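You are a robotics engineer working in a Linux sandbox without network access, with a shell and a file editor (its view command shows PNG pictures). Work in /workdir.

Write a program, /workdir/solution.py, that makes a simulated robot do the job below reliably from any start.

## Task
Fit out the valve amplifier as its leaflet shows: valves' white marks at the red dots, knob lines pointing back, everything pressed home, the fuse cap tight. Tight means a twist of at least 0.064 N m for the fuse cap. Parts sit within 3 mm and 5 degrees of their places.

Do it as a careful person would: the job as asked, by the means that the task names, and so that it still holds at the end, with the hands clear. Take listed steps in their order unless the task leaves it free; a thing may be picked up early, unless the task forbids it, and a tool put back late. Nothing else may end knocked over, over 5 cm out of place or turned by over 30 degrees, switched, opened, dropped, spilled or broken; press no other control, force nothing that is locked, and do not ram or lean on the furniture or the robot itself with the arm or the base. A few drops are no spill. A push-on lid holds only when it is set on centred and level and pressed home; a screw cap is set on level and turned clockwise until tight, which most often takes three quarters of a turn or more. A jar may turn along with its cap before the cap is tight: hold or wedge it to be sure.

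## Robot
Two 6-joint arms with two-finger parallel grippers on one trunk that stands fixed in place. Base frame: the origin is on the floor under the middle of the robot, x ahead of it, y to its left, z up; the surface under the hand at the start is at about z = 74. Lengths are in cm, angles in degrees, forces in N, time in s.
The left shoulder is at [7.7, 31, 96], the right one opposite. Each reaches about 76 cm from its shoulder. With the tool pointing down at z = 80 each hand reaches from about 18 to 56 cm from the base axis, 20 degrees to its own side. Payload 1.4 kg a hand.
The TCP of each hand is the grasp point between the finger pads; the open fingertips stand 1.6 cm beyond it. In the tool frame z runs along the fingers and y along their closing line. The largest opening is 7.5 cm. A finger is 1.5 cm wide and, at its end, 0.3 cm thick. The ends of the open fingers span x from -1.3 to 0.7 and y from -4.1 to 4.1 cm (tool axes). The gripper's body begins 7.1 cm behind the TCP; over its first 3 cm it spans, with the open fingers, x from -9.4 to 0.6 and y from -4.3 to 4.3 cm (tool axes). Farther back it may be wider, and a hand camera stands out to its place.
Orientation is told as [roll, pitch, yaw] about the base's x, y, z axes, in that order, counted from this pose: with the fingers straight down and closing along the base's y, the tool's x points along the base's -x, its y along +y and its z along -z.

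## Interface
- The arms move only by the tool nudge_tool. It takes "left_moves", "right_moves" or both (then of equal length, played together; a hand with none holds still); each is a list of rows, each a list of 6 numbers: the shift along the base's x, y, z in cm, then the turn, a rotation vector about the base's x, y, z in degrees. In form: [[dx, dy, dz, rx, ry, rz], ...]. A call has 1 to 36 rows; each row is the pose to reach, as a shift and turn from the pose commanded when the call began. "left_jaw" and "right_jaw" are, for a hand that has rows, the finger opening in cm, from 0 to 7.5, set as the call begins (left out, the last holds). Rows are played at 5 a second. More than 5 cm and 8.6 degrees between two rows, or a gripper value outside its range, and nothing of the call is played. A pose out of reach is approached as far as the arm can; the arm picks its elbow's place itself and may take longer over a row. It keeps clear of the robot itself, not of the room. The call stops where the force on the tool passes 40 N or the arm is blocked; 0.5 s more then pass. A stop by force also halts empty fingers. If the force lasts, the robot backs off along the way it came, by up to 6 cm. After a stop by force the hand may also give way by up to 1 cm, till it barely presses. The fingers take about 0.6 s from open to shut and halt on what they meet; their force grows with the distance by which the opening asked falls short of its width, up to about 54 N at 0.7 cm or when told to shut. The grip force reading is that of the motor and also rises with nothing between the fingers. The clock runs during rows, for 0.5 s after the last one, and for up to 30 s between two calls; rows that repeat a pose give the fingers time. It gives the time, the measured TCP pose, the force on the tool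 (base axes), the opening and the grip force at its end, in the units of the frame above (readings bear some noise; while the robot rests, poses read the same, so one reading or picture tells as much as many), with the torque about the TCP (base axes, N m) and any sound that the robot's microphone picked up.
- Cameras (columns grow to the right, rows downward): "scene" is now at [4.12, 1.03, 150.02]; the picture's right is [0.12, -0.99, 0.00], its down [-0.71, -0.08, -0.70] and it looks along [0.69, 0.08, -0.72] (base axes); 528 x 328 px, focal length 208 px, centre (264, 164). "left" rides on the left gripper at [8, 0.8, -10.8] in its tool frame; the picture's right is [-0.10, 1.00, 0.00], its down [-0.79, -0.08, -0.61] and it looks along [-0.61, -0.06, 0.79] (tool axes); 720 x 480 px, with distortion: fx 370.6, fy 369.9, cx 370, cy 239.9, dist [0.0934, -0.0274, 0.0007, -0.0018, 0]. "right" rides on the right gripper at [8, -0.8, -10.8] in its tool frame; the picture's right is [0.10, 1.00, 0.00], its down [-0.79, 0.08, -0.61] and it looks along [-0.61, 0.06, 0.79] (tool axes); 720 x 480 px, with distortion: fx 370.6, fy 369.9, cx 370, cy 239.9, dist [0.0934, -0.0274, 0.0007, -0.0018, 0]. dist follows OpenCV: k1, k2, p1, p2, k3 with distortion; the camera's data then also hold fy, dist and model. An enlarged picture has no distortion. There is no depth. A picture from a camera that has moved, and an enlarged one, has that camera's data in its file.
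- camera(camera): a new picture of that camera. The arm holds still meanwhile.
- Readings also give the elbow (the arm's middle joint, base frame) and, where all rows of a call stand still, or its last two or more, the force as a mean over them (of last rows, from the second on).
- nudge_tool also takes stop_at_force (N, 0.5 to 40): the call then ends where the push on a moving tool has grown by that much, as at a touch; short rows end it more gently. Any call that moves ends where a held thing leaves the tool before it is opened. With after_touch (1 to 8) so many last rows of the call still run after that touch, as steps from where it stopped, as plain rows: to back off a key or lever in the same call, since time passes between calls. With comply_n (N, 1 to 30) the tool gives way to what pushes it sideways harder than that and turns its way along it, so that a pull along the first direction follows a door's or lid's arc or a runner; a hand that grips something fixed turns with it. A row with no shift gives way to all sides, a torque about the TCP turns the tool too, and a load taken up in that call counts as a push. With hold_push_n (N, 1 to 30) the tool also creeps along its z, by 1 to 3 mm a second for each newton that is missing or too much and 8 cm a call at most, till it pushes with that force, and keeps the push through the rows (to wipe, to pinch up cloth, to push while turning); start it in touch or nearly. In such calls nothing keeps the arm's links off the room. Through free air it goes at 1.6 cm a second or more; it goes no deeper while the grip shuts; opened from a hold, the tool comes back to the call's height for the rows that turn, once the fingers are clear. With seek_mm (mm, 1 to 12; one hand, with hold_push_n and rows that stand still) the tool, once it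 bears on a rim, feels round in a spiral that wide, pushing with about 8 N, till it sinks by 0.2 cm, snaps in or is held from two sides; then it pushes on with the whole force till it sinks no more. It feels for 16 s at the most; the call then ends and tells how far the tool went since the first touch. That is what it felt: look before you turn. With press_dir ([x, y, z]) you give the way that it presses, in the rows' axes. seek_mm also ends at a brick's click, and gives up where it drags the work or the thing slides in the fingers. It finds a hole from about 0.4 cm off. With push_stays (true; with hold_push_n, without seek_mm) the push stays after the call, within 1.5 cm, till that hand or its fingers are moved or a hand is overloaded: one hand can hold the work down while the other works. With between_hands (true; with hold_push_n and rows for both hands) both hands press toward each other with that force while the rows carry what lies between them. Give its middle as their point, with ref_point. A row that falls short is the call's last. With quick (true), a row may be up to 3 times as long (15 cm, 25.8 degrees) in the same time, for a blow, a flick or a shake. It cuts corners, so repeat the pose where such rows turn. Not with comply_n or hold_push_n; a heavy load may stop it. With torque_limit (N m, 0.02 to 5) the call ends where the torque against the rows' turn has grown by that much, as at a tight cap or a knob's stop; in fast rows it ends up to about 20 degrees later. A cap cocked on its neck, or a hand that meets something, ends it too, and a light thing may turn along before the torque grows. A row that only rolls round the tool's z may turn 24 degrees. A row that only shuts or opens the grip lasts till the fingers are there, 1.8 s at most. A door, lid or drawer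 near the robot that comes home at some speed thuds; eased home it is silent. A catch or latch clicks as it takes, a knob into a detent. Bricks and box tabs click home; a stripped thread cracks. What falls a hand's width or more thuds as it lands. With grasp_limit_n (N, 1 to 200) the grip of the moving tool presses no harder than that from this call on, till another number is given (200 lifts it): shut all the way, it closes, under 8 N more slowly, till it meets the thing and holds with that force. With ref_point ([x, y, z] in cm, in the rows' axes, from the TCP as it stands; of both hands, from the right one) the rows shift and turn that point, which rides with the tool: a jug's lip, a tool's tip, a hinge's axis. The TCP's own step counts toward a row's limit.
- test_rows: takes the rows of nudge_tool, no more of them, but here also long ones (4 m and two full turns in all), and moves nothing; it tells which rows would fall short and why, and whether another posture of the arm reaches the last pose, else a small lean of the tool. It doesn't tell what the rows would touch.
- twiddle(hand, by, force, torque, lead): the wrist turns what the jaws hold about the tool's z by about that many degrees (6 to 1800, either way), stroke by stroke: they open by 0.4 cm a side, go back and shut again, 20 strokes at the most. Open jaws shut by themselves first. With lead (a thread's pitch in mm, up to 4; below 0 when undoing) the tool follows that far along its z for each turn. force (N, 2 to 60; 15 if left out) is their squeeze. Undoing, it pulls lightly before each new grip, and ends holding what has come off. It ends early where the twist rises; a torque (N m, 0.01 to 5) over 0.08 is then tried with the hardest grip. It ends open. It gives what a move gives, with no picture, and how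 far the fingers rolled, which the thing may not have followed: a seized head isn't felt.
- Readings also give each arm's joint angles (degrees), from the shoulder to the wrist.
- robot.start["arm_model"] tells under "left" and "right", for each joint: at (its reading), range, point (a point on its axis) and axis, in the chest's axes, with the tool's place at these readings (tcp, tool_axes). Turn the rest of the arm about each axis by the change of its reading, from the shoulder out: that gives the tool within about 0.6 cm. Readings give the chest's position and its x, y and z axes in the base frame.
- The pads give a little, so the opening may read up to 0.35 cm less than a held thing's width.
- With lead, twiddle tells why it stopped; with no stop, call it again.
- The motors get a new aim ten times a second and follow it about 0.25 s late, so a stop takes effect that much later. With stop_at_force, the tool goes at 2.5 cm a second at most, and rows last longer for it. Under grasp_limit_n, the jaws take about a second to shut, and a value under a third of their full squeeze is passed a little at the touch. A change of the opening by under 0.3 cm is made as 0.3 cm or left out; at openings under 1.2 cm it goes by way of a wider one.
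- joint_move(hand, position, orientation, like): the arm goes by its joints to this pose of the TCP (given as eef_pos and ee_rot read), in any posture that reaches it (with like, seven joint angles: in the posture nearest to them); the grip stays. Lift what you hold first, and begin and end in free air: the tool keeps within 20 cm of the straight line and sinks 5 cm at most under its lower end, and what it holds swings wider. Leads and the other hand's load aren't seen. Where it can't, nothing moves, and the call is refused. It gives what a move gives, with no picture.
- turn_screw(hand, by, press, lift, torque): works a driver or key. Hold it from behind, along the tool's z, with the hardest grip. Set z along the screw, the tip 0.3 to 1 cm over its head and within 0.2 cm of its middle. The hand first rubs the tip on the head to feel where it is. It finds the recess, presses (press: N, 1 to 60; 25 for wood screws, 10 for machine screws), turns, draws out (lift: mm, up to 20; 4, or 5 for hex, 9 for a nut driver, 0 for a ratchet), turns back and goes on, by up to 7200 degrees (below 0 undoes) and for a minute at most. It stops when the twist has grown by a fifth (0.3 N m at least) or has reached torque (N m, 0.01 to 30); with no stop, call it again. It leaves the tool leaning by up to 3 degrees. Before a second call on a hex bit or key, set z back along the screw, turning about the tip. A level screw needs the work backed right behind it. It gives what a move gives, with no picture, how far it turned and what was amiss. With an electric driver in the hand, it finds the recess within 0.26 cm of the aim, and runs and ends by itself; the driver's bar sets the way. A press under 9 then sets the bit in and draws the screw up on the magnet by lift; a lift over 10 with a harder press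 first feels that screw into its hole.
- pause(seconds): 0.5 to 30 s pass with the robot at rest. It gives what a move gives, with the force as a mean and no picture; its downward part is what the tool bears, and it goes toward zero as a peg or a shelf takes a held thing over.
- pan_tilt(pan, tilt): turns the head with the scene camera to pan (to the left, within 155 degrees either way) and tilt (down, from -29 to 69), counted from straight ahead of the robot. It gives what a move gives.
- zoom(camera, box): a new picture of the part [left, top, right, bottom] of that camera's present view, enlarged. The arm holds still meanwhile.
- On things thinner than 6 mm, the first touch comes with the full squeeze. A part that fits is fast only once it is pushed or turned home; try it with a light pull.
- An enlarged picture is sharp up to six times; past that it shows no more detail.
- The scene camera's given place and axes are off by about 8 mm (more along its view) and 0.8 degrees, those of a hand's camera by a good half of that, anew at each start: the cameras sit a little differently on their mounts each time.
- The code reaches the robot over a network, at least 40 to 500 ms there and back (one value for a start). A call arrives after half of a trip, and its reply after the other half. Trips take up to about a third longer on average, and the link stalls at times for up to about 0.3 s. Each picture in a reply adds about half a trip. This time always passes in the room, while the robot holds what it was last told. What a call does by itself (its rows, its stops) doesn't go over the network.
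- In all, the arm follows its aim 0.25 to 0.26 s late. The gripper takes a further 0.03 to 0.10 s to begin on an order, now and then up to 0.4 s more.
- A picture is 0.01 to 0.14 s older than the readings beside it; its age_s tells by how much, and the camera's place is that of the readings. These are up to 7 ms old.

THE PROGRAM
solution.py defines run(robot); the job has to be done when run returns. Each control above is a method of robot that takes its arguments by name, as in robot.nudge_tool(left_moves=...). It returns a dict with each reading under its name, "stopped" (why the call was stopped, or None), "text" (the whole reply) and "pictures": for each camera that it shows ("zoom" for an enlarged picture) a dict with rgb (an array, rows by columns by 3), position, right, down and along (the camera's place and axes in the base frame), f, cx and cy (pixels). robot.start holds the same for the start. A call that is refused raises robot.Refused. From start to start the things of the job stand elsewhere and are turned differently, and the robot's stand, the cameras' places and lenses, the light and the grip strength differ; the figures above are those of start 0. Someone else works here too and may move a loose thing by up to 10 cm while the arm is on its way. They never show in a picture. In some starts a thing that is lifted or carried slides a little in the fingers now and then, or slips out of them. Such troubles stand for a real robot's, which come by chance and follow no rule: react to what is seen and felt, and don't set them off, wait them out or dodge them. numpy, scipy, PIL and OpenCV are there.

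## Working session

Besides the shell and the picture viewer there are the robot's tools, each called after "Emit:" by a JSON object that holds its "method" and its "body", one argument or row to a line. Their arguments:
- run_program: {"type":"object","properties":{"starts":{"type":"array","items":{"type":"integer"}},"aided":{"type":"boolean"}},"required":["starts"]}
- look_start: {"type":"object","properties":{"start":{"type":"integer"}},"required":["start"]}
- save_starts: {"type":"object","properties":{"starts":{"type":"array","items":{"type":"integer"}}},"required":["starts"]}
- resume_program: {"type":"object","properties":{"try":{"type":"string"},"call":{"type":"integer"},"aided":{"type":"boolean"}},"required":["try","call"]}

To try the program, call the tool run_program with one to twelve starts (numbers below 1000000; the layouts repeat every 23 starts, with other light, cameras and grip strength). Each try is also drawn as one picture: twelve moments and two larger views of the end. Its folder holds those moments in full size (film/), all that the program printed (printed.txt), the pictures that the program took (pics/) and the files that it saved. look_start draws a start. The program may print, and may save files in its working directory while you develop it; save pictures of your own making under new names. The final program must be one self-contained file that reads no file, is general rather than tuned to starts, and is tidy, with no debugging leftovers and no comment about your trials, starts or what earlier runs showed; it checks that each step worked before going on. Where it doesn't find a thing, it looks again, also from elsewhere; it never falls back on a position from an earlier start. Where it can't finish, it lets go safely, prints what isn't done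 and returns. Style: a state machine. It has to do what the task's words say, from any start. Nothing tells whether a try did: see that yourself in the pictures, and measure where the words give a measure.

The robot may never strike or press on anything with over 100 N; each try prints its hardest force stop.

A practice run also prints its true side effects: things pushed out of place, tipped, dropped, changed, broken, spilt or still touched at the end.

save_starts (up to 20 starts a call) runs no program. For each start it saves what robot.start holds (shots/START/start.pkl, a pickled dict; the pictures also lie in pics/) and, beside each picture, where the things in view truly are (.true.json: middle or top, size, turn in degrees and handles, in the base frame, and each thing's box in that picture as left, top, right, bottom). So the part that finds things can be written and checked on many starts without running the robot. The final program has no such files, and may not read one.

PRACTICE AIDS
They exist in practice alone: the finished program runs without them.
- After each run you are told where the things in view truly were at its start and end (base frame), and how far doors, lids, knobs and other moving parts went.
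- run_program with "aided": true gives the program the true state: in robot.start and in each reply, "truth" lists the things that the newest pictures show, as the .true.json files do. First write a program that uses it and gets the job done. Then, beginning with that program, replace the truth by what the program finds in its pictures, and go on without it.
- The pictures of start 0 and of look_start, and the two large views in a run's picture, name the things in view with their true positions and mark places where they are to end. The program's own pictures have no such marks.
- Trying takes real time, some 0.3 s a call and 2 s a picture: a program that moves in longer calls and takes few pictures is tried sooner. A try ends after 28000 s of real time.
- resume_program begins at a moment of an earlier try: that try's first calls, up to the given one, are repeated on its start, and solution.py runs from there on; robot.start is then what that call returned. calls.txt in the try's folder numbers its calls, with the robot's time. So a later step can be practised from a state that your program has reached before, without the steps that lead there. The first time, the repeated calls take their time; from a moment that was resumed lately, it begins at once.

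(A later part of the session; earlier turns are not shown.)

```bash
cd /workdir && cat src/arm.py src/model.py
```

```text
# -------------------------------------------------------------------- arms

class Trouble(Exception):
    """A step did not go as it should."""


class Stopped(Trouble):
    """A move was cut short."""


class Belief:
    """Kalman filter of how far the hand truly is from where the motors put it."""
    OFFSET, SAG, FOOT, TWIST = slice(0, 6), slice(6, 10), slice(10, 13), slice(13, 16)
    PLAY, TARGET = slice(16, 22), slice(22, 26)
    SPREAD = vec(1.0, 1.0, 1.2, 2.0, 2.0, 2.0, 0.6, 0.6, 0.6, 0.6, 0.6, 0.6, 0.2, 0.5, 0.5, 0.5,
                 0.2, 0.25, 0.3, 0.5, 0.5, 0.5, 0.0, 0.0, 0.0, 0.0)
    LEVERS = vec(45.0, 25.0, 8.0, 8.0)

    def __init__(self, kinematics):
        self.kinematics = kinematics
        self.state = np.zeros(len(self.SPREAD))
        self.covariance = np.diag(self.SPREAD ** 2)
        self.joints, self.target = np.zeros(6), None

    def aim_at(self, thing, doubt=1.0, turn=8.0):
        """From now on the place of this thing is estimated along with the hand's."""
        self.target = thing
        self.covariance[self.TARGET] = self.covariance[:, self.TARGET] = 0.0
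        self.covariance[self.TARGET, self.TARGET] = np.diag(vec(doubt, doubt, 0.05, turn) ** 2)

    def place(self, thing, state):
        if thing is not self.target:
            return thing.place
        x, y, z, turn = state[self.TARGET]
        return stepped(thing.place, vec(x, y, z, 0, 0, turn))

    def kept(self, q):
        """How much of the play seen at the last look still holds at these joint angles."""
        return 0.97 * math.exp(-np.linalg.norm(q - self.joints) / 40.0)

    def tool(self, q, state=None):
        if state is None:
            state = self.state.copy()
            state[self.PLAY] *= self.kept(q)
        points, axes, T = self.kinematics.frames(q)
        lever = np.cross(axes, apply(T, (-4.4, 0, -12)) - points)[1:5, 2] / self.LEVERS
        true = q + state[self.OFFSET] + state[self.PLAY] + np.r_[0, state[self.SAG] * lever, 0]
        return shifted(self.kinematics.frames(true)[2], state[self.FOOT]) @ pose(rotation=rot(state[self.TWIST]))

    def joints_for(self, goal):
        """Motor angles that bring the true hand to the goal, or None."""
        aim = goal
        for _ in range(4):
            q = self.kinematics.solve(aim)
            if q is None:
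                return None
            aim = stepped(aim, difference(goal, self.tool(q)))
        return self.kinematics.solve(aim)

    def slopes(self, q, point):
        """Shift of a tool point and turn of the true hand for a degree at each joint."""
        at = pose(point)
        return np.array([difference(self.tool(q + 0.01 * e) @ at, self.tool(q) @ at) / 0.01 for e in np.eye(6)]).T

    def expect(self, q, mount, thing):
        """Pose of a thing in the hand camera's frame, and its slopes against the state."""
        keep = np.ones(len(self.state))
        keep[self.PLAY] = self.kept(q)
        self.state, self.joints = self.state * keep, q
        self.covariance = self.covariance * np.outer(keep, keep) + np.diag((1 - keep ** 2) * self.SPREAD ** 2)

        def seen(state):
            return inverse(self.tool(q, state) @ mount) @ self.place(thing, state)

        T = seen(self.state)
        return T, np.array([own_step(seen(self.state + 0.01 * e), T) / 0.01 for e in np.eye(len(self.state))]).T

    def learn(self, slopes, spread, step, remaining):
        gain = self.covariance @ slopes.T @ np.linalg.inv(spread)
        self.state = self.state + gain @ step
        self.covariance = self.covariance - gain @ (spread - remaining) @ gain.T
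        if self.target is not None:
            self.target.place = self.place(self.target, self.state)
        self.state[self.TARGET] = 0.0


class Viewer:
    """One of the cameras; camera is where it is believed to be."""
    doubt = 0.4    # cm by which its height over the table may be off

    def __init__(self, link, name):
        self.link, self.name = link, name
        self.lens = View(link.robot.start["pictures"][name])

    def hand(self, margin):
        """What rides in front of the lens, as screens in the camera's frame."""
        return []

    def picture(self):
        return View(self.link.robot.camera(camera=self.name)["pictures"][self.name])

    def close_up(self, points, border):
        """An enlarged picture round points of the base frame."""
        points, size = apply(inverse(self.camera), points), self.lens.size
        pixels = self.lens.project(points)
        half = np.ptp(pixels, axis=0) / 2 + border * self.lens.focal / max(points[:, 2].mean(), 1.0)
        half = size * np.clip((half / size).max(), 1 / 12, 0.48)
        middle = np.clip((pixels.min(axis=0) + pixels.max(axis=0)) / 2, half, size - half)
        box = np.r_[middle - half, middle + half].tolist()
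        return View(self.link.robot.zoom(camera=self.name, box=box)["pictures"]["zoom"])


class Head(Viewer):
    def __init__(self, link):
        super().__init__(link, "scene")
        self.error, self.doubt = np.eye(4), 1.0

    @property
    def camera(self):
        return self.lens.pose @ self.error

    def face(self, point):
        way = point - self.camera[:3, 3]
        self.link.call("pan_tilt", pan=bearing(way), tilt=min(math.degrees(math.asin(-unit(way)[2])), 68.0))
        self.lens = self.picture()


class Arm(Viewer):
    """One arm: its commanded pose, its readings and moves that allow for the joints' friction."""
    FRICTION = vec(0.2, 0.8, 0.25, 0.25, 0.3, 0.25)
    FINEST = vec(0.04, 0.08, 0.12, 0.06, 0.06, 0.12)
    STIFFNESS = vec(80.0, 80.0, 80.0, 10.0, 10.0, 10.0)

    def __init__(self, link, side):
        super().__init__(link, side)
        self.side = side
        self.kinematics = Kinematics(link.robot.start["arm_model"][side], vec(0, 0, link.reading["chest position"][2]))
        self.belief = Belief(self.kinematics)
        self.command = self.read
        self.mount = inverse(self.read) @ self.lens.pose
        self.resting = self.joints
        self.held = None

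    @property
    def read(self):
        turn = Rotation.from_euler("xyz", self.link.reading[self.side + "_ee_rot"], degrees=True)
        return pose(self.link.reading[self.side + "_eef_pos"], turn.as_matrix() @ TOOL_DOWN)

    @property
    def joints(self):
        q = self.kinematics.solve(self.read)
        return q if q is not None else np.delete(vec(*self.link.reading[self.side + "_joint angles"]), 2)

    @property
    def tool(self):
        return self.belief.tool(self.joints)

    @property
    def camera(self):
        return self.tool @ self.mount

    def hand(self, margin):
        return [(Gripper(self.opening), inverse(self.mount), margin)]

    @property
    def opening(self):
        return self.link.reading[self.side + "_opening"]

    @property
    def force(self):
        reading = self.link.reading
        return vec(*(reading.get(self.side + "_mean force") or reading[self.side + "_wrist_force"]))

    def allows(self, q):
        return bool(((q > self.kinematics.limits[:, 0] + 1) & (q < self.kinematics.limits[:, 1] - 1)).all())

    def play(self, poses, jaw=None, **options):
        """Command these poses, one to a row."""
        for first in range(0, len(poses), 36):
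            part = poses[first:first + 36]
            arguments = {self.side + "_moves": [difference(T, self.command).tolist() for T in part]}
            if jaw is not None:
                arguments[self.side + "_jaw"] = float(jaw)
            stopped = self.link.call("nudge_tool", **arguments, **options)["stopped"]
            self.command = part[-1]
            if stopped:
                self.anchor()
                raise Stopped(f"the {self.side} arm {stopped}")

    def anchor(self):
        """Command the pose that the arm has now. Rows count from the command, which a stop leaves unknown."""
        reading, self.command = self.link.reading, self.read
        try:
            self.link.call("joint_move", hand=self.side, position=reading[self.side + "_eef_pos"],
                           orientation=reading[self.side + "_ee_rot"], like=reading[self.side + "_joint angles"])
        except self.link.robot.Refused:
            pass

    def glide(self, path, pace=1.0, rest=0, **options):
        """Command the joints through a list of postures, in rows that are short enough."""
        poses, last = [], self.command
        q = self.kinematics.solve(last)
        q = self.joints if q is None else q
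        for goal in path:
            for share in np.linspace(0, 1, 2 + int(4 * np.abs(goal - q).max()))[1:]:
                T = self.kinematics.frames(q + share * (goal - q))[2]
                step = difference(T, last)
                if np.linalg.norm(step[:3]) > 3.0 * pace or np.linalg.norm(step[3:]) > 6.0 * pace:
                    poses.append(T)
                    last = T
            q = goal
        poses += [self.kinematics.frames(q)[2]] * (1 + rest)
        self.play(poses, **options)

    @property
    def trail(self):
        """How far each joint's command is ahead of the joint."""
        ordered = self.kinematics.solve(self.command)
        return np.zeros(6) if ordered is None else ordered - self.joints

    def follow(self, path, push=0.0, point=(0, 0, 0), rest=0, **options):
        """Move the true hand through the poses, each joint led by what its friction takes; push presses it down."""
        q, lead, poses = self.joints, np.clip(self.trail, -2 * self.FRICTION, 2 * self.FRICTION), []
        for goal in path:
            ahead = self.belief.joints_for(goal)
            if ahead is None:
                raise Trouble("a pose is out of reach")
            lead = np.clip(lead + 6 * (ahead - q), -self.FRICTION, self.FRICTION)
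            q = ahead
            poses.append(self.kinematics.frames(q + lead + self.wind_up(q, push, point))[2])
        self.play(poses + poses[-1:] * rest, **options)

    def line(self, goal, step=1.0, **options):
        start, way = self.tool, difference(goal, self.tool)
        count = max(1, math.ceil(max(np.linalg.norm(way[:3]) / step, np.linalg.norm(way[3:]) / (3 * step))))
        self.follow([stepped(start, way * k / count) for k in range(1, count + 1)], **options)

    def settle(self, goal, point, within, tries=5, upward=UP):
        """Bring a point of the tool to where the goal has it. A miss along upward counts for little.

        The large joints stick and slip, so the last millimetres are left to the wrist."""
        weights = np.diag(vec(1, 1, 0.2, 0.04, 0.04, 0.04))
        weights[:2, 2] = -upward[:2]
        for _ in range(tries):
            q, trail = self.joints, self.trail
            off = weights @ np.r_[apply(goal, point) - apply(self.tool, point), difference(goal, self.tool)[3:]]
            if np.linalg.norm(off) < within:
                return
            slopes = weights @ self.belief.slopes(q, point)
            for joints in ([3, 4, 5], [1, 3, 4, 5], [0, 1, 3, 4, 5], range(6)):
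                gap = np.zeros(6)
                gap[joints] = np.linalg.lstsq(slopes[:, joints], off, rcond=0.002)[0]
                if np.linalg.norm(off - slopes @ gap) < 0.8 * within:
                    break
            moves, way = np.abs(gap) > self.FINEST, np.sign(gap)
            if not moves.any():
                return
            ahead = way * np.clip(way * trail + 0.3 * self.FRICTION, 0.6 * self.FRICTION, 2.0)
            self.glide([q + np.where(moves, gap + ahead, 0.8 * trail)])

    def arc(self, point):
        """How a point of the tool moves for each cm that the shoulder alone lifts it."""
        slope = self.belief.slopes(self.joints, point)[:3, 1]
        return slope / slope[2]

    def sink(self, point, depth):
        """Lower a point of the tool by the shoulder alone; the other joints stick, so it cannot stray."""
        q, trail = self.joints, self.trail
        last = math.copysign(self.FRICTION[1], depth) - depth / self.belief.slopes(q, point)[2, 1]
        leads = np.linspace(trail[1], last, 4 + int(4 * abs(depth)))[1:]
        self.play([self.kinematics.frames(q + np.r_[0.8 * trail[0], lead, 0.8 * trail[2:]])[2] for lead in leads])

    def wind_up(self, q, force, point):
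        """How far the joints' commands must lead them for a point of the tool to press down with this force."""
        return np.degrees(-force * np.degrees(self.belief.slopes(q, point)[2]) / 100 / self.STIFFNESS) if force else 0.0

    def bear(self, goal, force, point, pace=0.25):
        """Press down. A firm push counts as a blocked arm at its end, which only takes the push off again."""
        q = self.belief.joints_for(goal)
        if q is None:
            raise Trouble("a pose is out of reach")
        try:
            self.glide([q + self.wind_up(q, force, point)], pace=pace, rest=2)
        except Stopped as stop:
            if "blocked" not in str(stop):
                raise

    def relax(self):
        """Take the push off whatever the hand touches."""
        for _ in range(2):
            self.glide([self.joints], pace=0.5, rest=1)

    def grip(self, opening, rows=4, **options):
        self.play([self.command] * rows, jaw=opening, **options)


class Link:
    """The robot with its newest reading."""

    def __init__(self, robot):
        self.robot, self.reading, self.sounds = robot, robot.start, []

    def call(self, name, **arguments):
        self.reading = getattr(self.robot, name)(**arguments)
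        self.sounds += [line for line in self.reading["text"].split("\n") if line.startswith("heard")]
        return self.reading

    def heard(self, sound):
        """Whether this sound came since the last such question."""
        sounds, self.sounds = self.sounds, []
        return any(sound in line for line in sounds)
# ------------------------------------------------- the amplifier and its parts
# The amplifier's frame lies on the table under its middle, x toward its back.

TABLE = 74.0
SOCKET_TOP = 6.9
PLATE = SOCKET_TOP - 1.7
SOCKET_Y = {"driver": 8.8, "output L": 2.7, "output R": -3.1, "rectifier": -8.9}
HOLES = np.array([(-0.6, 0.595), (-0.6, -0.595), (0.55, 0.555), (0.55, -0.555), (-1.39, 0.0)])
FRONT_ROW = -5.84
DIALS = {"small knob": (6.2, 1.448), "large knob": (0.0, 1.9)}
HOLDER_Y = -8.5
SOCKET = Lathe([(1.8, PLATE), (1.8, SOCKET_TOP)])
SHAFT = Lathe([(0.62, PLATE), (0.62, PLATE + 0.25), (0.3, PLATE + 0.25), (0.3, PLATE + 1.49)])
HOLDER = Lathe([(0.937, PLATE), (0.937, PLATE + 1.3), (0.625, PLATE + 1.3), (0.625, PLATE + 2.13)])
TRANSFORMERS = [Box((4.0, 5.5, PLATE), (8.4, 10.9, 10.2)), Box((4.0, -1.1, PLATE), (8.4, 4.3, 10.2)),
                Box((4.0, -11.1, PLATE), (8.4, -3.4, 11.4))]
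CHASSIS = [(box, np.eye(4)) for box in (Box((-8.5, -12, 0), (8.5, 12, PLATE)), Box((-8.7, 12, 0), (8.7, 13.2, PLATE + 0.2)),
                                        Box((-8.7, -13.2, 0), (8.7, -12, PLATE + 0.2)))]
FITTINGS = ([(SOCKET, pose((0, y, 0))) for y in SOCKET_Y.values()]
            + [(SHAFT, pose((FRONT_ROW, y, 0))) for y, _ in DIALS.values()]
            + [(HOLDER, pose((FRONT_ROW, HOLDER_Y, 0)))] + [(box, np.eye(4)) for box in TRANSFORMERS])


def amplifier_marks(eye, screens=()):
    """Holes, dots, dial ticks and edges of the amplifier that can be seen from the eye."""
    marks = Marks([(x, y + dy, SOCKET_TOP) for y in SOCKET_Y.values() for x, dy in HOLES], (1, 0, 0), 0.21)
    for y, radius in DIALS.values():
        angles = np.radians(27.0 * np.arange(-5, 6))
        marks += Marks([(FRONT_ROW + radius * math.cos(a), y + radius * math.sin(a), PLATE) for a in angles],
                       (1, 0, 0), 0.1)
    marks += line_marks((-8.31, -11.5, PLATE - 0.13), (-8.31, 11.5, PLATE - 0.13), 0.7)
    for y in (-11.9, 11.92):
        marks += line_marks((-8, y, PLATE - 0.04), (3.5, y, PLATE - 0.04), 0.7)
    for box in TRANSFORMERS:
        low, high = box.middle[1] - box.half[1] + 0.5, box.middle[1] + box.half[1] - 0.5
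        marks += line_marks((4.03, low, PLATE), (4.03, high, PLATE), 0.9)
    for y in SOCKET_Y.values():
        marks += ring_marks(1.77, SOCKET_TOP - 0.03, 0.8).moved(pose((0, y, 0)))
    at = vec(FRONT_ROW, HOLDER_Y, 0)
    corners = list(zip(HOLDER.r, HOLDER.z))
    holder = flank_marks(*corners[:2], eye - at, 0.2) + flank_marks(*corners[2:], eye - at, 0.2)
    for corner in (corners[0], corners[1], corners[3], (0.34, HOLDER.top - 0.02)):
        holder += ring_marks(*corner, 0.25)
    marks += holder.moved(pose(at))
    solids = [(shape, place, -0.06) for shape, place in FITTINGS] + list(screens)
    return marks[~hidden(marks.points, eye, solids)]


def finger_marks(opening):
    """The outline of the two fingers as their own camera sees it, in the tool frame."""
    outer = [(0.45, 0.27, 1.55), (0.45, 0.74, -1.08), (0.5, 1.24, -2.4), (0.55, 1.77, -3.8)]
    inner = [(0.35, 0.0, 1.6), (-0.75, 0.0, 1.6), (-2.6, 0.06, -0.4), (-4.08, 0.12, -2.4)]
    marks = Marks()
    for side in (-1, 1):
        for corners in (outer, inner):
            corners = [(x, side * (opening / 2 + y), z) for x, y, z in corners]
            for start, end in zip(corners, corners[1:]):
                marks += line_marks(start, end, 0.2)
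        marks += Marks([(0.42, side * (opening / 2 + y), 1.6) for y in (0.1, 0.135, 0.17)], (0, 1, 0))
    return marks
```

```bash
cd /workdir && cat src/parts.py src/plan.py
```

```text
RED, GOLD, WOOD, BLUE, DARK, BRIGHT = range(6)


class Badge:
    """A white stripe that shows how a round thing is turned: (x, z) points along it, and half its angle."""

    def __init__(self, points, half):
        self.points, self.half = np.insert(np.array(points, float), 1, 0.0, axis=1), int(half)

    def turn(self, view, T, solids):
        """By how many degrees the thing at T has to be turned for its stripe to match the picture, or None."""
        points = np.array([self.points @ rot_z(angle).T for angle in range(360)])
        pixels = view.project(apply(T, points))
        seen = ~hidden(points.reshape(-1, 3), inverse(T)[:3, 3], solids).reshape(360, -1) & view.contains(pixels)
        colours = np.log(view.sample(pixels) + 8)
        shade = seen * (2 * colours.min(axis=-1) - colours.max(axis=-1))

        def mean(offset, reach):
            total, count = (np.roll(ndimage.uniform_filter1d(a.sum(axis=1, dtype=float), 2 * reach + 1, mode="wrap"), -offset)
                            for a in (shade, seen))
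            return np.where(count > 0.3 * len(self.points), total / np.maximum(count, 0.01), np.nan)

        contrast = np.nan_to_num(mean(0, self.half - 1) - np.maximum(mean(self.half + 5, 3), mean(-self.half - 5, 3)))
        across, along = np.gradient(pixels.mean(axis=1), axis=0), pixels[:, -1] - pixels[:, 0]
        area = np.abs(across[:, 0] * along[:, 1] - across[:, 1] * along[:, 0])
        contrast[area < 0.28 * area.max()] = 0.0
        best = int(contrast.argmax())
        rival = contrast[np.abs(wrap(np.arange(360) - best)) > 2 * self.half].max()
        return float(wrap(best)) if contrast[best] > max(0.35, 1.5 * rival) else None


class Swatch:
    """Points of a thing that have one colour, and points round them that have not."""

    def __init__(self, colour, inside, outside):
        self.colour, self.points = colour, np.r_[inside, outside]
        self.weights = np.r_[np.full(len(inside), 1 / len(inside)), np.full(len(outside), -1 / len(outside))]


def circle(radius, height, count=12):
    angle = np.linspace(0, 2 * np.pi, count, endpoint=False)
    return np.c_[radius * np.cos(angle), radius * np.sin(angle), np.full(count, height)]


def lattice(xs, ys, height):
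    return np.array([(x, y, height) for x in xs for y in ys], float)


class Thing:
    """Something that can be fitted to a picture, by the circles and outlines of its round body."""
    angular = False      # whether its outline changes as it turns
    badge = None         # the stripe that shows the turn of a round thing, where that matters
    turn_seen = False    # whether this stripe has been seen
    rings = ()           # sharp circular edges, as (radius, height)
    flanks = ()          # sharp outlines, as pairs of (radius, height)
    spacing = 0.12       # distance between marks along an edge
    swatches = ()        # its colours, by which it is told from afar
    grain = 0.3          # step of a search for these colours
    yaws = (0,)          # turns that this search tries
    stands = 0.0         # height of its frame over the table where it is laid out
    place = None         # its pose in the base frame, once it is found

    def details(self, eye):
        return Marks()

    def marks(self, eye, screens):
        """The marks that can be seen from the eye (own frame) past the screens."""
        marks = self.details(eye)
        for ring in self.rings:
            marks += ring_marks(*ring, self.spacing)
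        for flank in self.flanks:
            marks += flank_marks(*flank, eye, self.spacing)
        return marks[~hidden(marks.points, eye, [(self.opaque, np.eye(4), -0.04)] + screens)]


class Amplifier(Thing):
    name, angular, grain, yaws = "amplifier", True, 1.2, range(-90, 91, 10)
    body = Box((-8.7, -13.2, 0), (8.7, 13.2, PLATE))
    swatches = (Swatch(BRIGHT, lattice((-7, -4, -1, 2), range(-10, 11, 4), PLATE),
                       np.r_[lattice((-10.5, 6.5), range(-10, 11, 4), PLATE), lattice((-6, -2, 2), (-14, 14), PLATE)]),
                Swatch(DARK, lattice((-8.5,), range(-10, 11, 2), PLATE / 2), lattice((-6.5, -11.5), range(-10, 11, 4), 2.5)))

    def marks(self, eye, screens):
        return amplifier_marks(eye, screens)


class Block(Thing):
    """A wooden block in which parts stand."""
    angular = True

    def __init__(self, name, depth, width, height, holes):
        self.name, self.holes = name, holes
        self.body = self.opaque = Box((-depth / 2, -width / 2, 0), (depth / 2, width / 2, height))
        self.grain, self.yaws = depth / 16 + 0.1, range(-45, 45, 10) if depth == width else range(-90, 90, 15)
        shares = np.linspace(-0.5, 0.5, 5)
        rim = np.r_[lattice(shares, (-0.5, 0.5), 0), lattice((-0.5, 0.5), shares[1:-1], 0)]
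        self.swatches = (Swatch(WOOD, rim * (depth - 1.4, width - 1.4, 0) + UP * height,
                                rim * (depth + 3, width + 3, 0) + UP * height / 2),)

    def details(self, eye):
        (x, y, z), marks = self.body.high, Marks()
        corners = [(x, y), (-x, y), (-x, -y), (x, -y)]
        for first, second in zip(corners, corners[1:] + corners[:1]):
            for start, end in (((*first, 0), (*second, 0)), ((*first, z), (*second, z)), ((*first, 0), (*first, z))):
                marks += line_marks(start, end, x / 10)
        return marks


class Part(Thing):
    """A loose part. Its frame lies in the middle of its underside, x toward the amplifier's back when fitted."""
    hangs = 0.0          # how far it reaches below its frame
    draw = 0.0           # how far it sticks in the block that holds it
    pad = (-0.3, 0.0, 0.8)
    squeeze = 40.0
    leeway = 0.08        # how far off it may be aimed at its opening
    probes = (0.5, 1.2)  # how far beyond that opening the hand is sent to try it
    fastening = "press"  # the state that makes it fast
    leans = range(10, 56, 5)
    turns = range(-90, 91, 10)

    def __init__(self, name, profile, seat, gates, grip_height):
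        self.name, self.seat = name, pose(seat)
        self.body = self.opaque = Lathe(profile)
        self.gates, self.grip_height = gates, grip_height
        self.width = 2 * float(self.body.radius_at(grip_height))
        self.standoff = self.body.top - grip_height + 3.5
        self.holder = None

    def hold(self, heading, lean):
        """The tool's pose in the part's frame."""
        R = hand_rotation(heading, lean)
        return pose(vec(0, 0, self.grip_height) - R @ self.pad, R)

    def skin(self):
        r = self.body.radius
        return np.array([(r * math.cos(a), r * math.sin(a), z) for a in np.arange(0, 6.28, 0.785)
                         for z in np.linspace(-self.hangs, self.body.top, 4)])


class Valve(Part):
    stands, hangs, draw, pad = 2.0, 1.4, 1.4, (0.0, 0.0, 0.0)
    turns, probes = range(-50, 51, 10), (0.5, 1.2, 2.0)
    badge = Badge([(-1.48, z) for z in np.linspace(0.4, 1.7, 6)], 8.2)

    def __init__(self, name, colour, height, collar, disc, bulbous):
        self.glass, self.collar = [(1.4, 2.3), (1.4, height - 1.35)], collar
        self.swatches = (Swatch(colour, circle(1.0, 1.1, 8), circle(3.0, 1.1)),)
        if bulbous:
            self.glass = [(1.35, 2.3), (1.74, 0.425 * height), (1.9, 0.617 * height), (1.36, 0.797 * height),
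                          (1.36, height - 1.22)]
        profile = [(1.46, 0), (1.46, collar), *self.glass, (1.1, height - 0.45), (0.5, height)]
        super().__init__(name, profile, (0, SOCKET_Y[name], SOCKET_TOP), (1.45,), 0.59 * height if bulbous else 5.0)
        self.opaque = Lathe([(1.46, 0), (1.46, collar), (0.5, collar), (0.5, 3.0), (0.85, 3.0), (0.85, disc),
                             (1.15, disc), (1.15, height - 0.75), (0.5, height - 0.15)])
        self.rings = ((1.46, 0.0), (1.46, collar), (1.362, collar), (1.16, disc))
        self.flanks = (((1.46, 0.05), (1.46, 2.05)), *zip(self.glass, self.glass[1:]))

    def details(self, eye):
        marks = dome_marks(*self.glass[-1], self.body.top, eye)
        for side in (-1, 1):
            marks += line_marks((-1.474, side * 0.21, 0.25), (-1.474, side * 0.21, 1.85), 0.08)
            pin = vec(-0.6, side * 0.595, 0)
            marks += flank_marks((0.184, -1.27), (0.184, 0), eye - pin, 0.1).moved(pose(pin))
        for z in (0.18, self.collar - 0.18):
            marks += line_marks((-1.474, -0.15, z), (-1.474, 0.15, z), 0.08)
        return marks


class Shield(Part):
    pad, spacing = (0.0, 0.0, 0.0), 0.2
    rings = ((2.05, 0.0), (2.0, 9.6), (0.78, 9.6))
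    flanks = (((2.05, 0.1), (2.05, 9.4)),)
    swatches = (Swatch(DARK, circle(0.3, 9.6, 4), circle(1.4, 9.6)),)

    def __init__(self):
        super().__init__("shield", [(2.05, 0), (2.05, 9.6)], (0, SOCKET_Y["driver"], PLATE), (9.1, 1.7), 7.6)


class Fuse(Part):
    stands, draw, squeeze, spacing, fastening = 0.4, 1.2, 25.0, 0.05, "lower"
    rings = ((0.3175, 0.055), (0.263, 0.61), (0.3175, 2.645), (0.263, 3.2))
    flanks = (((0.3175, 0.08), (0.3175, 0.52)), ((0.292, 0.7), (0.292, 2.5)), ((0.3175, 2.68), (0.3175, 3.12)))

    def __init__(self):
        super().__init__("fuse", [(0.3175, 0), (0.3175, 3.2)], (FRONT_ROW, HOLDER_Y, PLATE), (2.13,), 2.75)
        self.opaque = Lathe([(0.26, 0), (0.3175, 0.055), (0.3175, 0.55), (0.26, 0.61), (0, 0.61), (0, 2.59), (0.26, 2.59),
                             (0.3175, 2.645), (0.3175, 3.145), (0.26, 3.2)])


class Cap(Part):
    fastening, leans = "set_on", (35, 40)
    rings = ((0.98, 0.0), (0.91, 2.2))
    flanks = (((0.99, 0.05), (0.99, 2.05)),)
    swatches = (Swatch(DARK, circle(0.65, 1.1, 8), circle(2.4, 1.1)),)

    def __init__(self):
        super().__init__("fuse cap", [(1.0, 0), (1.0, 2.2)], (FRONT_ROW, HOLDER_Y, PLATE + 1.3), (0.83,), 1.55)


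class Knob(Part):
    spacing, squeeze = 0.07, 50.0

    def __init__(self, name, radius, colour):
        skirt, self.face = 1.1 * radius, 0.9 * radius
        profile = [(skirt, 0), (skirt, 0.2), (radius, 0.35), (radius, 1.76), (self.face, 1.9)]
        super().__init__(name, profile, (FRONT_ROW, DIALS[name][0], PLATE + 0.3), (1.3,), 1.3)
        self.swatches = (Swatch(colour, circle(0.65 * radius, 1.0, 8), circle(radius + 1.4, 1.0)),)
        self.badge = Badge([(x * self.face, 1.92) for x in np.linspace(0.45, 0.9, 6)], 7.0 / self.face)
        self.rings, self.flanks = ((skirt, 0.0), (self.face, 1.9)), (((radius - 0.02, 0.5), (radius - 0.02, 1.7)),)

    def details(self, eye):
        sides = (line_marks((0.2, y, 1.926), (self.face - 0.05, y, 1.926), 0.05) for y in (-0.085, 0.085))
        return sum(sides, Marks())


def parts_in_order():
    return [Valve("rectifier", RED, 8.7, 2.087, 7.15, True), Valve("output R", DARK, 9.3, 2.11, 7.5, True),
            Valve("output L", DARK, 9.3, 2.11, 7.5, True), Valve("driver", BLUE, 7.4, 2.16, 6.61, False),
            Shield(), Fuse(), Cap(), Knob("small knob", 1.05, RED), Knob("large knob", 1.45, GOLD)]


ROBOT_PLATE = Box((-8.2, -43.2, 79.8), (16.2, 43.2, 86.2))    # the robot's own base, on which the arms stand
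# ---------------------------------------------------------------- planning

SLACK = 0.7


class Room:
    """What stands on the table, as far as it has been found."""

    def __init__(self):
        self.amplifier, self.parts = Amplifier(), parts_in_order()
        self.blocks = [Block("valve block", 12.5, 12.5, 2.0, list(itertools.product((-3.6, 3.6), repeat=2))),
                       Block("fuse block", 3.6, 5.0, 1.6, [(0.0, 0.0)])]
        for part in self.parts:
            part.holder = {Valve: self.blocks[0], Fuse: self.blocks[1]}.get(type(part))

    def riders(self, thing):
        """The parts that stand in a block, or that are fitted to the amplifier."""
        return [part for part in self.parts if part.holder is thing]

    def standing(self):
        """The things that stand on the table itself and matter to what is left to do."""
        return self.blocks + self.riders(None)

    def furniture(self, without=None):
        """The amplifier's and the blocks' solids."""
        found = [(block.body, block.place) for block in self.blocks if block is not without and block.place is not None]
        if without is not self.amplifier and self.amplifier.place is not None:
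            found += [(shape, self.amplifier.place @ at) for shape, at in FITTINGS + CHASSIS]
        return found

    def loose(self, without=None):
        return [(part.body, part.place) for part in self.parts if part is not without and part.place is not None]

    def solids(self, without=None):
        return self.furniture(without) + self.loose(without) + [(ROBOT_PLATE, np.eye(4))]

    def screens(self, thing):
        """What may hide a thing, each with the margin by which it does."""
        return ([(*solid, -0.06) for solid in self.furniture(thing)] + [(*solid, 0.08) for solid in self.loose(thing)]
                + [(ROBOT_PLATE, np.eye(4), 0.3)])

    def seat(self, part):
        return self.amplifier.place @ part.seat


def clearance(tool, skin, solids):
    """Least gap between the hand and the solids; the fingertips may come closer than the rest."""
    points = apply(tool, skin)
    allowance = np.interp(skin[:, 2], (0.0, 1.6), (0.0, 0.6))
    gap = (points[:, 2] - TABLE + 1.5 * allowance).min()
    for shape, place in solids:
        local = apply(inverse(place), points)
        if (np.maximum(local.min(axis=0) - shape.high, shape.low - local.max(axis=0)) < gap).all():
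            gap = min(gap, (shape.distance(local) + allowance).min())
    return gap


def strain(arm, tool):
    """How awkward a pose is for the arm: 0 when easy, infinite when it cannot be taken."""
    q = arm.belief.joints_for(tool)
    if q is None:
        return math.inf
    limits = arm.kinematics.limits
    spare = min((q - limits[:, 0]).min(), (limits[:, 1] - q).min(), q[2] - arm.kinematics.crank - 22)
    if spare < 4:
        return math.inf
    return 12 / spare + (abs(q[4] - 90) / 50) ** 2


def awkwardness(arm, tool, skin, solids, close, clear):
    """Cost of working at a pose, which is left by the shifts close, past things, and clear, in the open."""
    cost = max(strain(arm, shifted(tool, shift)) for shift in [0, *close, *clear])
    if cost < math.inf:
        gap = min(clearance(shifted(tool, shift), skin, solids) for shift in [0, *close])
        cost += math.inf if gap < 0.1 else 3 * max(0.0, 1.3 - gap) ** 2 / gap ** 0.5
    return cost


class Plan:
    def __init__(self, cost, arm, lean, pick_heading, seat_heading):
        self.cost, self.arm, self.lean = cost, arm, lean
        self.pick_heading, self.seat_heading = pick_heading, seat_heading


def plan_transfer(room, arms, part):
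    """The best arm and hold for taking the part from where it stands to its seat, or None."""
    solids, seat, best = room.solids(without=part), room.seat(part), None
    wide, snug = (np.concatenate(Gripper(part.width + extra).skin()) for extra in (2 * SLACK, 0.7))
    for arm in arms:
        for lean in part.leans:
            def pick(turn):
                tool = part.place @ part.hold(turn, lean)
                back = -tool[:3, 2]
                return awkwardness(arm, tool, wide, solids, (3 * UP, 3 * back, 7 * back), (8 * UP, 11 * back))

            seats = {turn: awkwardness(arm, seat @ part.hold(turn, lean), snug, solids, [2.5 * UP], [(part.gates[0] + 4) * UP])
                     + (turn / 70) ** 2 + ((lean - 25) / 20) ** 2 for turn in part.turns}
            seats = {turn: cost for turn, cost in seats.items() if cost < (best.cost if best else math.inf)}
            if part.badge:
                options = [(cost + pick(turn), turn, turn) for turn, cost in seats.items()]
            elif seats:
                turn = min(seats, key=seats.get)
                options = [(seats[turn] + pick(first), first, turn) for first in range(-180, 180, 15)]
            else:
                options = []
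            for cost, first, last in options:
                if cost < (best.cost if best else math.inf):
                    best = Plan(cost, arm, lean, first, last)
    return best


def plan_sweep(room, arm, part, plan):
    """The range of headings through which the hand can turn the part on its seat."""
    solids, skin = room.solids(without=part), np.concatenate(Gripper(part.width + 1.0).skin())

    def limit(step):
        heading = plan.seat_heading
        while abs(heading - plan.seat_heading) < 60:
            tool = room.seat(part) @ part.hold(heading + step, plan.lean)
            if strain(arm, tool) > 3 or clearance(tool, skin, solids) < 0.9:
                break
            heading += step
        return heading

    return limit(-5), limit(5)


def plan_view(room, arms, point, distance, facing, lean_wanted):
    """An arm and a pose from which its camera sees the point in the free half of its picture."""
    solids, skin, options = room.solids(), np.concatenate(Gripper(7.5).skin()), []
    for arm in arms:
        for heading in range(-180, 180, 15):
            for lean in range(lean_wanted - 40, lean_wanted + 31, 10):
                R = hand_rotation(facing + heading, lean)
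                eye = point - distance * R @ arm.mount[:3, :3] @ unit(vec(0, -0.3, 1))
                tool = pose(eye - R @ arm.mount[:3, 3], R)
                cost = strain(arm, tool) + (heading / 45) ** 2 + ((lean - lean_wanted) / 18) ** 2
                if cost < math.inf:
                    options.append((cost, len(options), arm, tool, eye))
    for _, _, arm, tool, eye in sorted(options):
        screened = hidden(point[None], eye, [(ROBOT_PLATE, np.eye(4), 1.0)])[0]
        if not screened and clearance(tool, skin, solids) > 2.5:
            return arm, tool
    return None, None


def plan_route(arm, goal, skin, solids):
    """Postures that lead the hand to the goal with room to spare: straight there, or up and over."""
    start = arm.tool
    ends = [(T[:3, 3], clearance(T, skin, solids)) for T in (start, goal)]

    def shortfall(first, last):
        worst = 0.0
        for share in np.linspace(0, 1, 3 + int(np.abs(last - first).max() / 2.5))[1:]:
            T = arm.belief.tool(first + share * (last - first))
            needed = min([3.0] + [min(gap - 0.15, 1.0) + 0.15 * np.linalg.norm(T[:3, 3] - at) for at, gap in ends])
            worst = max(worst, needed - clearance(T, skin, solids))
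        return worst

    def exits(T):
        """The best few ways from a pose up into the open, as postures and their shortfall."""
        here, found = arm.belief.joints_for(T), []
        inward = unit((arm.kinematics.foot - T[:3, 3]) * (1, 1, 0))
        for top in (0, 89, 95, 101, 107):
            for back in (0, 6, 13, -7):
                rise = max(top - T[2, 3], 0)
                way = [arm.belief.joints_for(shifted(T, UP * rise * share + inward * back * share ** 2))
                       for share in (0.33, 0.67, 1.0)]
                if (rise or not top) and all(q is not None and arm.allows(q) for q in way):
                    found.append((rise + abs(back), way))
        return here, found

    (first, outs), (last, ins) = exits(start), exits(goal)
    if last is None:
        return None
    first = arm.joints if first is None else first
    known, best = {}, (math.inf, None)

    def leg(end, way):
        if id(way) not in known:
            known[id(way)] = max(shortfall(a, b) for a, b in zip([end] + way, way))
        return known[id(way)]

    for _, out, back in sorted(((a + b, out, back) for a, out in outs or [(0, [first])] for b, back in ins),
                               key=lambda option: option[0]):
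        worst = max(leg(first, out), leg(last, back))
        if worst < best[0]:
            worst = max(worst, shortfall(out[-1], back[-1]))
        if worst < best[0]:
            best = worst, out + back[::-1] + [last]
        if worst <= 0:
            break
    return best[1] if best[0] < 1.5 else None
```

```bash
cd /workdir && cat src/see.py src/find.py src/kin.py
```

```text
# ------------------------------------------------------ measuring from near by

GOOD = 0.5    # share of its marks that a model has to meet


def calibrate_mount(arm, view):
    """Find where the hand camera truly sits from the open fingers in its picture."""
    T, marks = inverse(arm.mount), finger_marks(arm.opening)
    depths = [shifted(T, (0, 0, d)) for d in np.arange(-1.6, 1.7, 0.2)]
    starts = search(view, marks, T, disc(1.6, 0.08, arm.mount[:3, 0], arm.mount[:3, 1]), depths, 0.08, 3)
    spread = variances(1, 1, 1, 0.4, 0.4, 0.4)
    best = max((refine(view, lambda _: marks, start, start, spread, (0.2, 0.12, 0.08, 0.05, 0.05)) for start in starts),
               key=lambda fit: fit.support)
    if best.support > 0.75:
        arm.mount = inverse(best.T)
    return best.support > 0.75


def moved_screens(T, screens):
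    return [(shape, T @ at, margin) for shape, at, margin in screens]


class Subject:
    """A thing in a camera's view, with all that may hide it. Its poses are given in the camera's frame."""

    def __init__(self, thing, expected, viewer, room):
        self.thing, self.expected = thing, expected
        self.fixed = moved_screens(inverse(viewer.camera @ expected), room.screens(thing))
        self.hand = viewer.hand(0.07 if thing in room.parts else 0.15)

    def screens(self, T):
        return self.fixed + moved_screens(inverse(T), self.hand)

    def marks(self, T):
        return self.thing.marks(inverse(T)[:3, 3], self.screens(T))

    def fit(self, view, spread):
        """Fit from the expected pose; where that is poor, search as far round it as it is in doubt."""
        expected, doubt = self.expected, math.sqrt(np.linalg.eigvalsh(spread[:3, :3])[-1])
        fits = [refine(view, self.marks, expected, expected, spread, (0.3, 0.2, 0.12, 0.07, 0.05))]
        if fits[0].support < 0.75:
            grain = float(np.clip(doubt / 3, 0.06, 0.2))
            heights = math.sqrt(spread[2, 2]) * (np.linspace(-1.5, 1.5, 5) if doubt > 0.4 else vec(-1.5, 0, 1.5))
            turns = math.sqrt(spread[5, 5]) * np.linspace(-2, 2, 7) if self.thing.angular else (0,)
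            variants = [expected @ pose((0, 0, z), rot_z(turn)) for turn in turns for z in heights]
            reaches = [reach for reach in (0.5, 0.4, 0.3, 0.2, 0.12, 0.07, 0.05) if reach <= 2.5 * grain + 0.06]
            for start in search(view, self.marks(expected), expected, disc(min(3 * doubt + 0.4, 3.5), grain), variants, grain, 3):
                fits.append(refine(view, self.marks, start, expected, spread, reaches))
        return max(fits, key=lambda fit: fit.merit)

    def turn(self, view, fit):
        """By how many degrees the thing's stripe lies from where the fit has it, or None."""
        if self.thing.badge is None or fit.support < GOOD:
            return None
        return self.thing.badge.turn(view, fit.T, [(self.thing.opaque, np.eye(4), -0.04)] + self.screens(fit.T))


def in_sight(viewer, thing, room):
    """The share of a standing thing's marks that the camera should see from where it is."""
    T = inverse(viewer.camera) @ thing.place
    marks = visible_marks(viewer.lens, T, Subject(thing, T, viewer, room).marks(T))
    return len(marks) / len(thing.marks(inverse(T)[:3, 3], []))


def sight(arm, view, thing, room):
    """Find a standing thing in the hand camera's picture; correct the belief about hand and thing by it."""
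    for first in (True, False):
        expected, slopes = arm.belief.expect(arm.joints, arm.mount, thing)
        spread = slopes @ arm.belief.covariance @ slopes.T
        if thing is room.amplifier:
            spread += variances(0.02, 0.02, 0.02, 0.05, 0.05, 0.05)
        else:
            ray = np.r_[0.008 * inverse(expected)[:3, 3], 0, 0, 0]
            spread += variances(0.03, 0.03, 0.03, 1.5, 1.5, 1.0) + np.outer(ray, ray)
        subject = Subject(thing, expected, arm, room)
        fit = subject.fit(view, spread)
        turn = subject.turn(view, fit)
        thing.turn_seen |= turn is not None
        if not first or abs(turn or 0) < 3:
            break
        thing.place = thing.place @ pose(rotation=rot_z(turn + own_step(fit.T, expected)[5]))
    if fit.support > GOOD:
        arm.belief.learn(slopes, spread, own_step(fit.T, expected), fit.covariance)
    return fit


def spread_in_hand(held, pivot, sigmas):
    """Covariance, in a held part's axes, of shifts and of turns about a pivot given in the tool's axes."""
    R, slopes = held[:3, :3], np.eye(6)
    slopes[:3, 3:] = np.radians(np.cross(np.eye(3), held[:3, 3] - pivot)).T
    slopes = np.vstack([R.T @ slopes[:3], R.T @ slopes[3:]]) * sigmas
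    return slopes @ slopes.T


def sight_bent(arm, view, room, force):
    """Find the amplifier while a push bends the arm, which teaches nothing about the arm at rest."""
    expected = inverse(arm.camera) @ room.amplifier.place
    spread = spread_in_hand(arm.mount @ expected, np.zeros(3), (1 + force / 5) * vec(0.12, 0.12, 0.12, 0.4, 0.4, 0.4))
    return Subject(room.amplifier, expected, arm, room).fit(view, spread)


def sight_held(arm, view, part, room):
    """Find how the part sits between the fingers."""
    for first in (True, False):
        expected = inverse(arm.mount) @ arm.held
        spread = spread_in_hand(arm.held, vec(*part.pad), vec(0.25, 0.08, 0.25, 1.5, 2.5, 1.5))
        subject = Subject(part, expected, arm, room)
        fit = subject.fit(view, spread)
        turn = subject.turn(view, fit)
        if not first or abs(turn or 0) < 3:
            break
        arm.held = arm.held @ pose(rotation=rot_z(turn + own_step(fit.T, expected)[5]))
    if fit.support > GOOD:
        arm.held = arm.mount @ refine(view, subject.marks, fit.T, expected, spread, (0.04, 0.025, 0.025)).T
    return fit
# ------------------------------------------------------ finding things from afar

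def ramp(values, low, high):
    return np.clip((values - low) / (high - low), 0, 1)


class Finding:
    """Where a fit puts a thing that stands upright at a known height, and how sure that is."""

    def __init__(self, fit, turn, camera, height):
        found, eye = camera @ fit.T, camera[:3, 3]
        ray = found[:3, 3] - eye
        self.place = pose(eye + ray * (height - eye[2]) / ray[2], rot_z(bearing(found[:3, 0]) + (turn or 0.0)))
        self.fit, self.turn_seen, self.likeness = fit, turn is not None, 0.0


class Outlook:
    """A camera's present view, in which things are looked for by their colours and then, enlarged, by their edges."""

    def __init__(self, viewer, view, room):
        self.viewer, self.view, self.room, self.camera = viewer, view, room, viewer.camera
        self.eye, self.back = self.camera[:3, 3], inverse(self.camera)
        table = self.eye * (1, 1, 0) + UP * TABLE + disc(100, 2.0)
        table = table[self.sees(table) & (table[:, 0] > 0)]
        grey = np.median(view.sample(self.pixels(table)) if len(table) > 20 else view.rgb.reshape(-1, 3), axis=0)
        shade = np.log((cv2.GaussianBlur(view.rgb, (0, 0), 0.8) + 6) / (grey + 6))
        red, blue, light = shade[..., 0] - shade[..., 1], shade[..., 2] - shade[..., 1], shade.max(axis=2)
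        warm = ramp(red - blue, 0.25, 0.45) * ramp(-blue - 0.3 * red, -0.05, 0.1)
        yellow = ramp(-blue - 1.5 * red, 0.0, 0.15)
        self.colours = [ramp(red + 0.8 * blue, 0.25, 0.5) * ramp(red, 0.3, 0.5), warm * yellow, warm * (1 - yellow),
                        ramp(blue - red, 0.25, 0.5), ramp(-light, 0.35, 0.65), ramp(light, 0.15, 0.35)]

    def pixels(self, points):
        return self.view.project(apply(self.back, points))

    def shows(self, points):
        return self.view.contains(self.pixels(points)) & (apply(self.back, points)[..., 2] > 5)

    def sees(self, points, without=None):
        """Which points are in the picture with nothing known in front of them."""
        seen = self.shows(points)
        screens = self.room.screens(without) + moved_screens(self.camera, self.viewer.hand(0.15))
        seen[seen] = ~hidden(points[seen], self.eye, screens)
        return seen

    def likeness(self, thing, points, yaw=0.0):
        """How well the picture has the thing's colours if it stands at each of the points."""
        return np.mean([self.view.sample(self.pixels(points[:, None] + swatch.points @ rot_z(yaw).T),
                                         self.colours[swatch.colour]) @ swatch.weights for swatch in thing.swatches], axis=0)

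    def guesses(self, thing, around, zone):
        """The best few poses in a zone round a pose at which the picture has the thing's colours."""
        points = apply(around, zone.grid(thing.grain, 0.0))
        tell = thing.swatches[0].points[0, 2] * UP
        points, options = points[self.shows(points + tell)], []
        for yaw in bearing(around[:3, 0]) + np.array(thing.yaws if len(points) else []):
            score = self.likeness(thing, points, yaw)
            options.append(np.c_[points, np.full(len(points), yaw), score][score > 0.3])
        options, found = np.concatenate(options or [np.zeros((0, 5))]), []
        options = options[self.sees(options[:, :3] + tell, without=thing)]
        while len(options) and len(found) < 5:
            best = options[options[:, 4].argmax()]
            found.append(pose(best[:3], rot_z(best[3])))
            options = options[(np.linalg.norm(options[:, :3] - best[:3], axis=1) > 6 * thing.grain)
                              | (np.abs(wrap(2 * (options[:, 3] - best[3]))) > 50)]
        return found

    def close_up(self, thing, places):
        return self.viewer.close_up(np.concatenate([apply(place, thing.body.corners()) for place in places]), 3.0)

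    def measure(self, thing, guess, view, doubt):
        subject = Subject(thing, self.back @ guess, self.viewer, self.room)
        fit = subject.fit(view, variances(doubt, doubt, max(0.3 * doubt, self.viewer.doubt), 0.7, 0.7, 6.0))
        finding = Finding(fit, subject.turn(view, fit), self.camera, guess[2, 3])
        if thing.swatches:
            finding.likeness = self.likeness(thing, finding.place[None, :3, 3], bearing(finding.place[:3, 0]))[0]
        return finding

    def find(self, thing, around, zone):
        """The best finding of a thing that stands on the table, or None."""
        findings = []
        for guess in self.guesses(thing, around, zone):
            finding = self.measure(thing, guess, self.close_up(thing, [guess]), 1.3 * thing.grain)
            if finding.fit.support > 0.6 and finding.likeness > 0.4:
                findings.append(finding)
                if finding.fit.support > 0.75:
                    break
        return max(findings, key=lambda finding: finding.fit.support + finding.likeness, default=None)

    def fill(self, block, parts):
        """Tell which of the parts stands in which hole of the block, and how it is turned."""
        holes = [block.place @ pose((x, y, parts[0].stands)) for x, y in block.holes]
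        view = self.close_up(parts[0], holes)
        findings = [[self.measure(part, hole, view, 0.12) for hole in holes] for part in parts]
        order = max(itertools.permutations(range(len(holes)), len(parts)),
                    key=lambda order: math.fsum(row[k].fit.support + row[k].likeness for row, k in zip(findings, order)))
        for part, k in zip(parts, order):
            part.place = holes[k]
        for part in parts:
            finding = self.measure(part, part.place, view, 0.12)
            part.place[:3, :3], part.turn_seen = finding.place[:3, :3], finding.turn_seen
import itertools
import math
import numpy as np
import cv2
from scipy import ndimage, optimize
from scipy.spatial.transform import Rotation

# ---------------------------------------------------------------- geometry

UP = np.array([0.0, 0.0, 1.0])
TOOL_DOWN = np.diag([-1.0, 1.0, -1.0])


def vec(*values):
    return np.array(values, float)


def unit(v):
    return v / np.linalg.norm(v, axis=-1, keepdims=True)


def wrap(degrees):
    return (degrees + 180.0) % 360.0 - 180.0


def rot(rotvec):
    """Rotation matrix of a rotation vector in degrees."""
    return cv2.Rodrigues(np.radians(np.asarray(rotvec, float)))[0]


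def rotvec(matrix):
    return Rotation.from_matrix(matrix).as_rotvec(degrees=True)


def rot_z(degrees):
    c, s = math.cos(math.radians(degrees)), math.sin(math.radians(degrees))
    return np.array([[c, -s, 0], [s, c, 0], [0, 0, 1.0]])


def rot_y(degrees):
    c, s = math.cos(math.radians(degrees)), math.sin(math.radians(degrees))
    return np.array([[c, 0, s], [0, 1.0, 0], [-s, 0, c]])


def rot_x(degrees):
    c, s = math.cos(math.radians(degrees)), math.sin(math.radians(degrees))
    return np.array([[1.0, 0, 0], [0, c, -s], [0, s, c]])


def pose(position=(0, 0, 0), rotation=None):
    T = np.eye(4)
    T[:3, 3] = position
    if rotation is not None:
        T[:3, :3] = rotation
    return T


def inverse(T):
    return pose(-T[:3, :3].T @ T[:3, 3], T[:3, :3].T)


def apply(T, points):
    return np.asarray(points, float) @ T[:3, :3].T + T[:3, 3]


def shifted(T, shift):
    return pose(T[:3, 3] + shift, T[:3, :3])


def difference(goal, start):
    """Shift and turn (base axes) that lead from one pose to another."""
    return np.r_[goal[:3, 3] - start[:3, 3], rotvec(goal[:3, :3] @ start[:3, :3].T)]


def stepped(T, step):
    return pose(T[:3, 3] + step[:3], rot(step[3:]) @ T[:3, :3])


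def bearing(direction):
    return math.degrees(math.atan2(direction[1], direction[0]))


def hand_rotation(heading, lean):
    """Jaws level, the camera behind the fingers looking toward heading, fingers leaning that way."""
    return rot_z(heading) @ rot_y(-lean) @ TOOL_DOWN


# -------------------------------------------------------------- kinematics

class Kinematics:
    """Closed-form model of one arm, with its lengths taken from the robot's arm model."""

    def __init__(self, model, chest):
        keep = [0, 1, 3, 4, 5, 6]
        point = np.array(model["point"], float)[keep] + chest
        axis = np.array(model["axis"], float)[keep]
        at = np.array(model["at"], float)[keep]
        self.limits = np.array(model["range"], float)[keep]
        self.foot = vec(point[0, 0], point[0, 1], point[1, 2])
        self.side = float(np.sign(axis[0, 2]))
        self.offset = np.linalg.norm(point[1, :2] - point[0, :2])
        self.upper = np.linalg.norm(point[2] - point[1])
        fore = point[3] - point[2]
        self.fore = np.linalg.norm(fore)
        self.crank = at[1] + at[2] - math.degrees(math.atan2(np.hypot(*fore[:2]), fore[2]))
        self.wrist = np.linalg.norm(np.cross(point[4] - point[3], axis[4]))
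        centre = point[4] - axis[4] * np.dot(point[4] - point[3], axis[4])
        self.reach = np.array(model["tool_axes"], float) @ (np.array(model["tcp"]) + chest - centre)
        self.reach[1] = 0.0

    def frames(self, q):
        """Points and axes of the six joints, and the tool's pose."""
        plane = rot_z(self.side * q[0])
        across, up = plane[:, 1], UP
        shoulder = self.foot + self.offset * plane[:, 0]
        elbow = shoulder + self.upper * (plane @ rot_y(q[1]))[:, 2]
        wrist = elbow + self.fore * (plane @ rot_y(q[1] + q[2] - self.crank))[:, 2]
        link = plane @ rot_y(q[1] + q[2] + q[3])
        centre = wrist + self.wrist * link[:, 2]
        R = link @ rot_x(self.side * (q[4] - 90.0)) @ rot_z(q[5] * self.side)
        points = np.array([self.foot, shoulder, elbow, wrist, centre, centre])
        axes = np.array([self.side * up, across, across, across, self.side * link[:, 0], self.side * R[:, 2]])
        return points, axes, pose(centre + R @ self.reach, R)

    def solve(self, T):
        """Joint angles (elbow up) for a tool pose, or None where it is out of reach."""
        R = T[:3, :3]
        centre = T[:3, 3] - R @ self.reach - self.foot
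        heading = bearing(centre)
        local = rot_z(-heading) @ R
        swing = -math.degrees(math.asin(np.clip(local[1, 2], -1, 1)))
        pitch = math.degrees(math.atan2(local[0, 2], local[2, 2])) % 360.0
        last = (rot_y(pitch) @ rot_x(swing)).T @ local
        roll = math.degrees(math.atan2(last[1, 0], last[0, 0]))
        out = math.hypot(centre[0], centre[1]) - self.offset - self.wrist * math.sin(math.radians(pitch))
        high = centre[2] - self.wrist * math.cos(math.radians(pitch))
        span = math.hypot(out, high)
        cosine = (span ** 2 - self.upper ** 2 - self.fore ** 2) / (2 * self.upper * self.fore)
        if abs(cosine) > 1:
            return None
        bend = math.acos(cosine)
        lift = math.degrees(math.atan2(out, high) - math.atan2(self.fore * math.sin(bend),
                                                               self.upper + self.fore * cosine))
        elbow = math.degrees(bend) + self.crank
        return vec(self.side * heading, lift, elbow, pitch - lift - elbow, 90 + self.side * swing,
                   self.side * roll)

    def jacobian(self, q):
        """Shift (cm) and turn (degrees) of the tool for a degree at each joint."""
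        points, axes, T = self.frames(q)
        return np.vstack([np.radians(np.cross(axes, T[:3, 3] - points)).T, axes.T])
```

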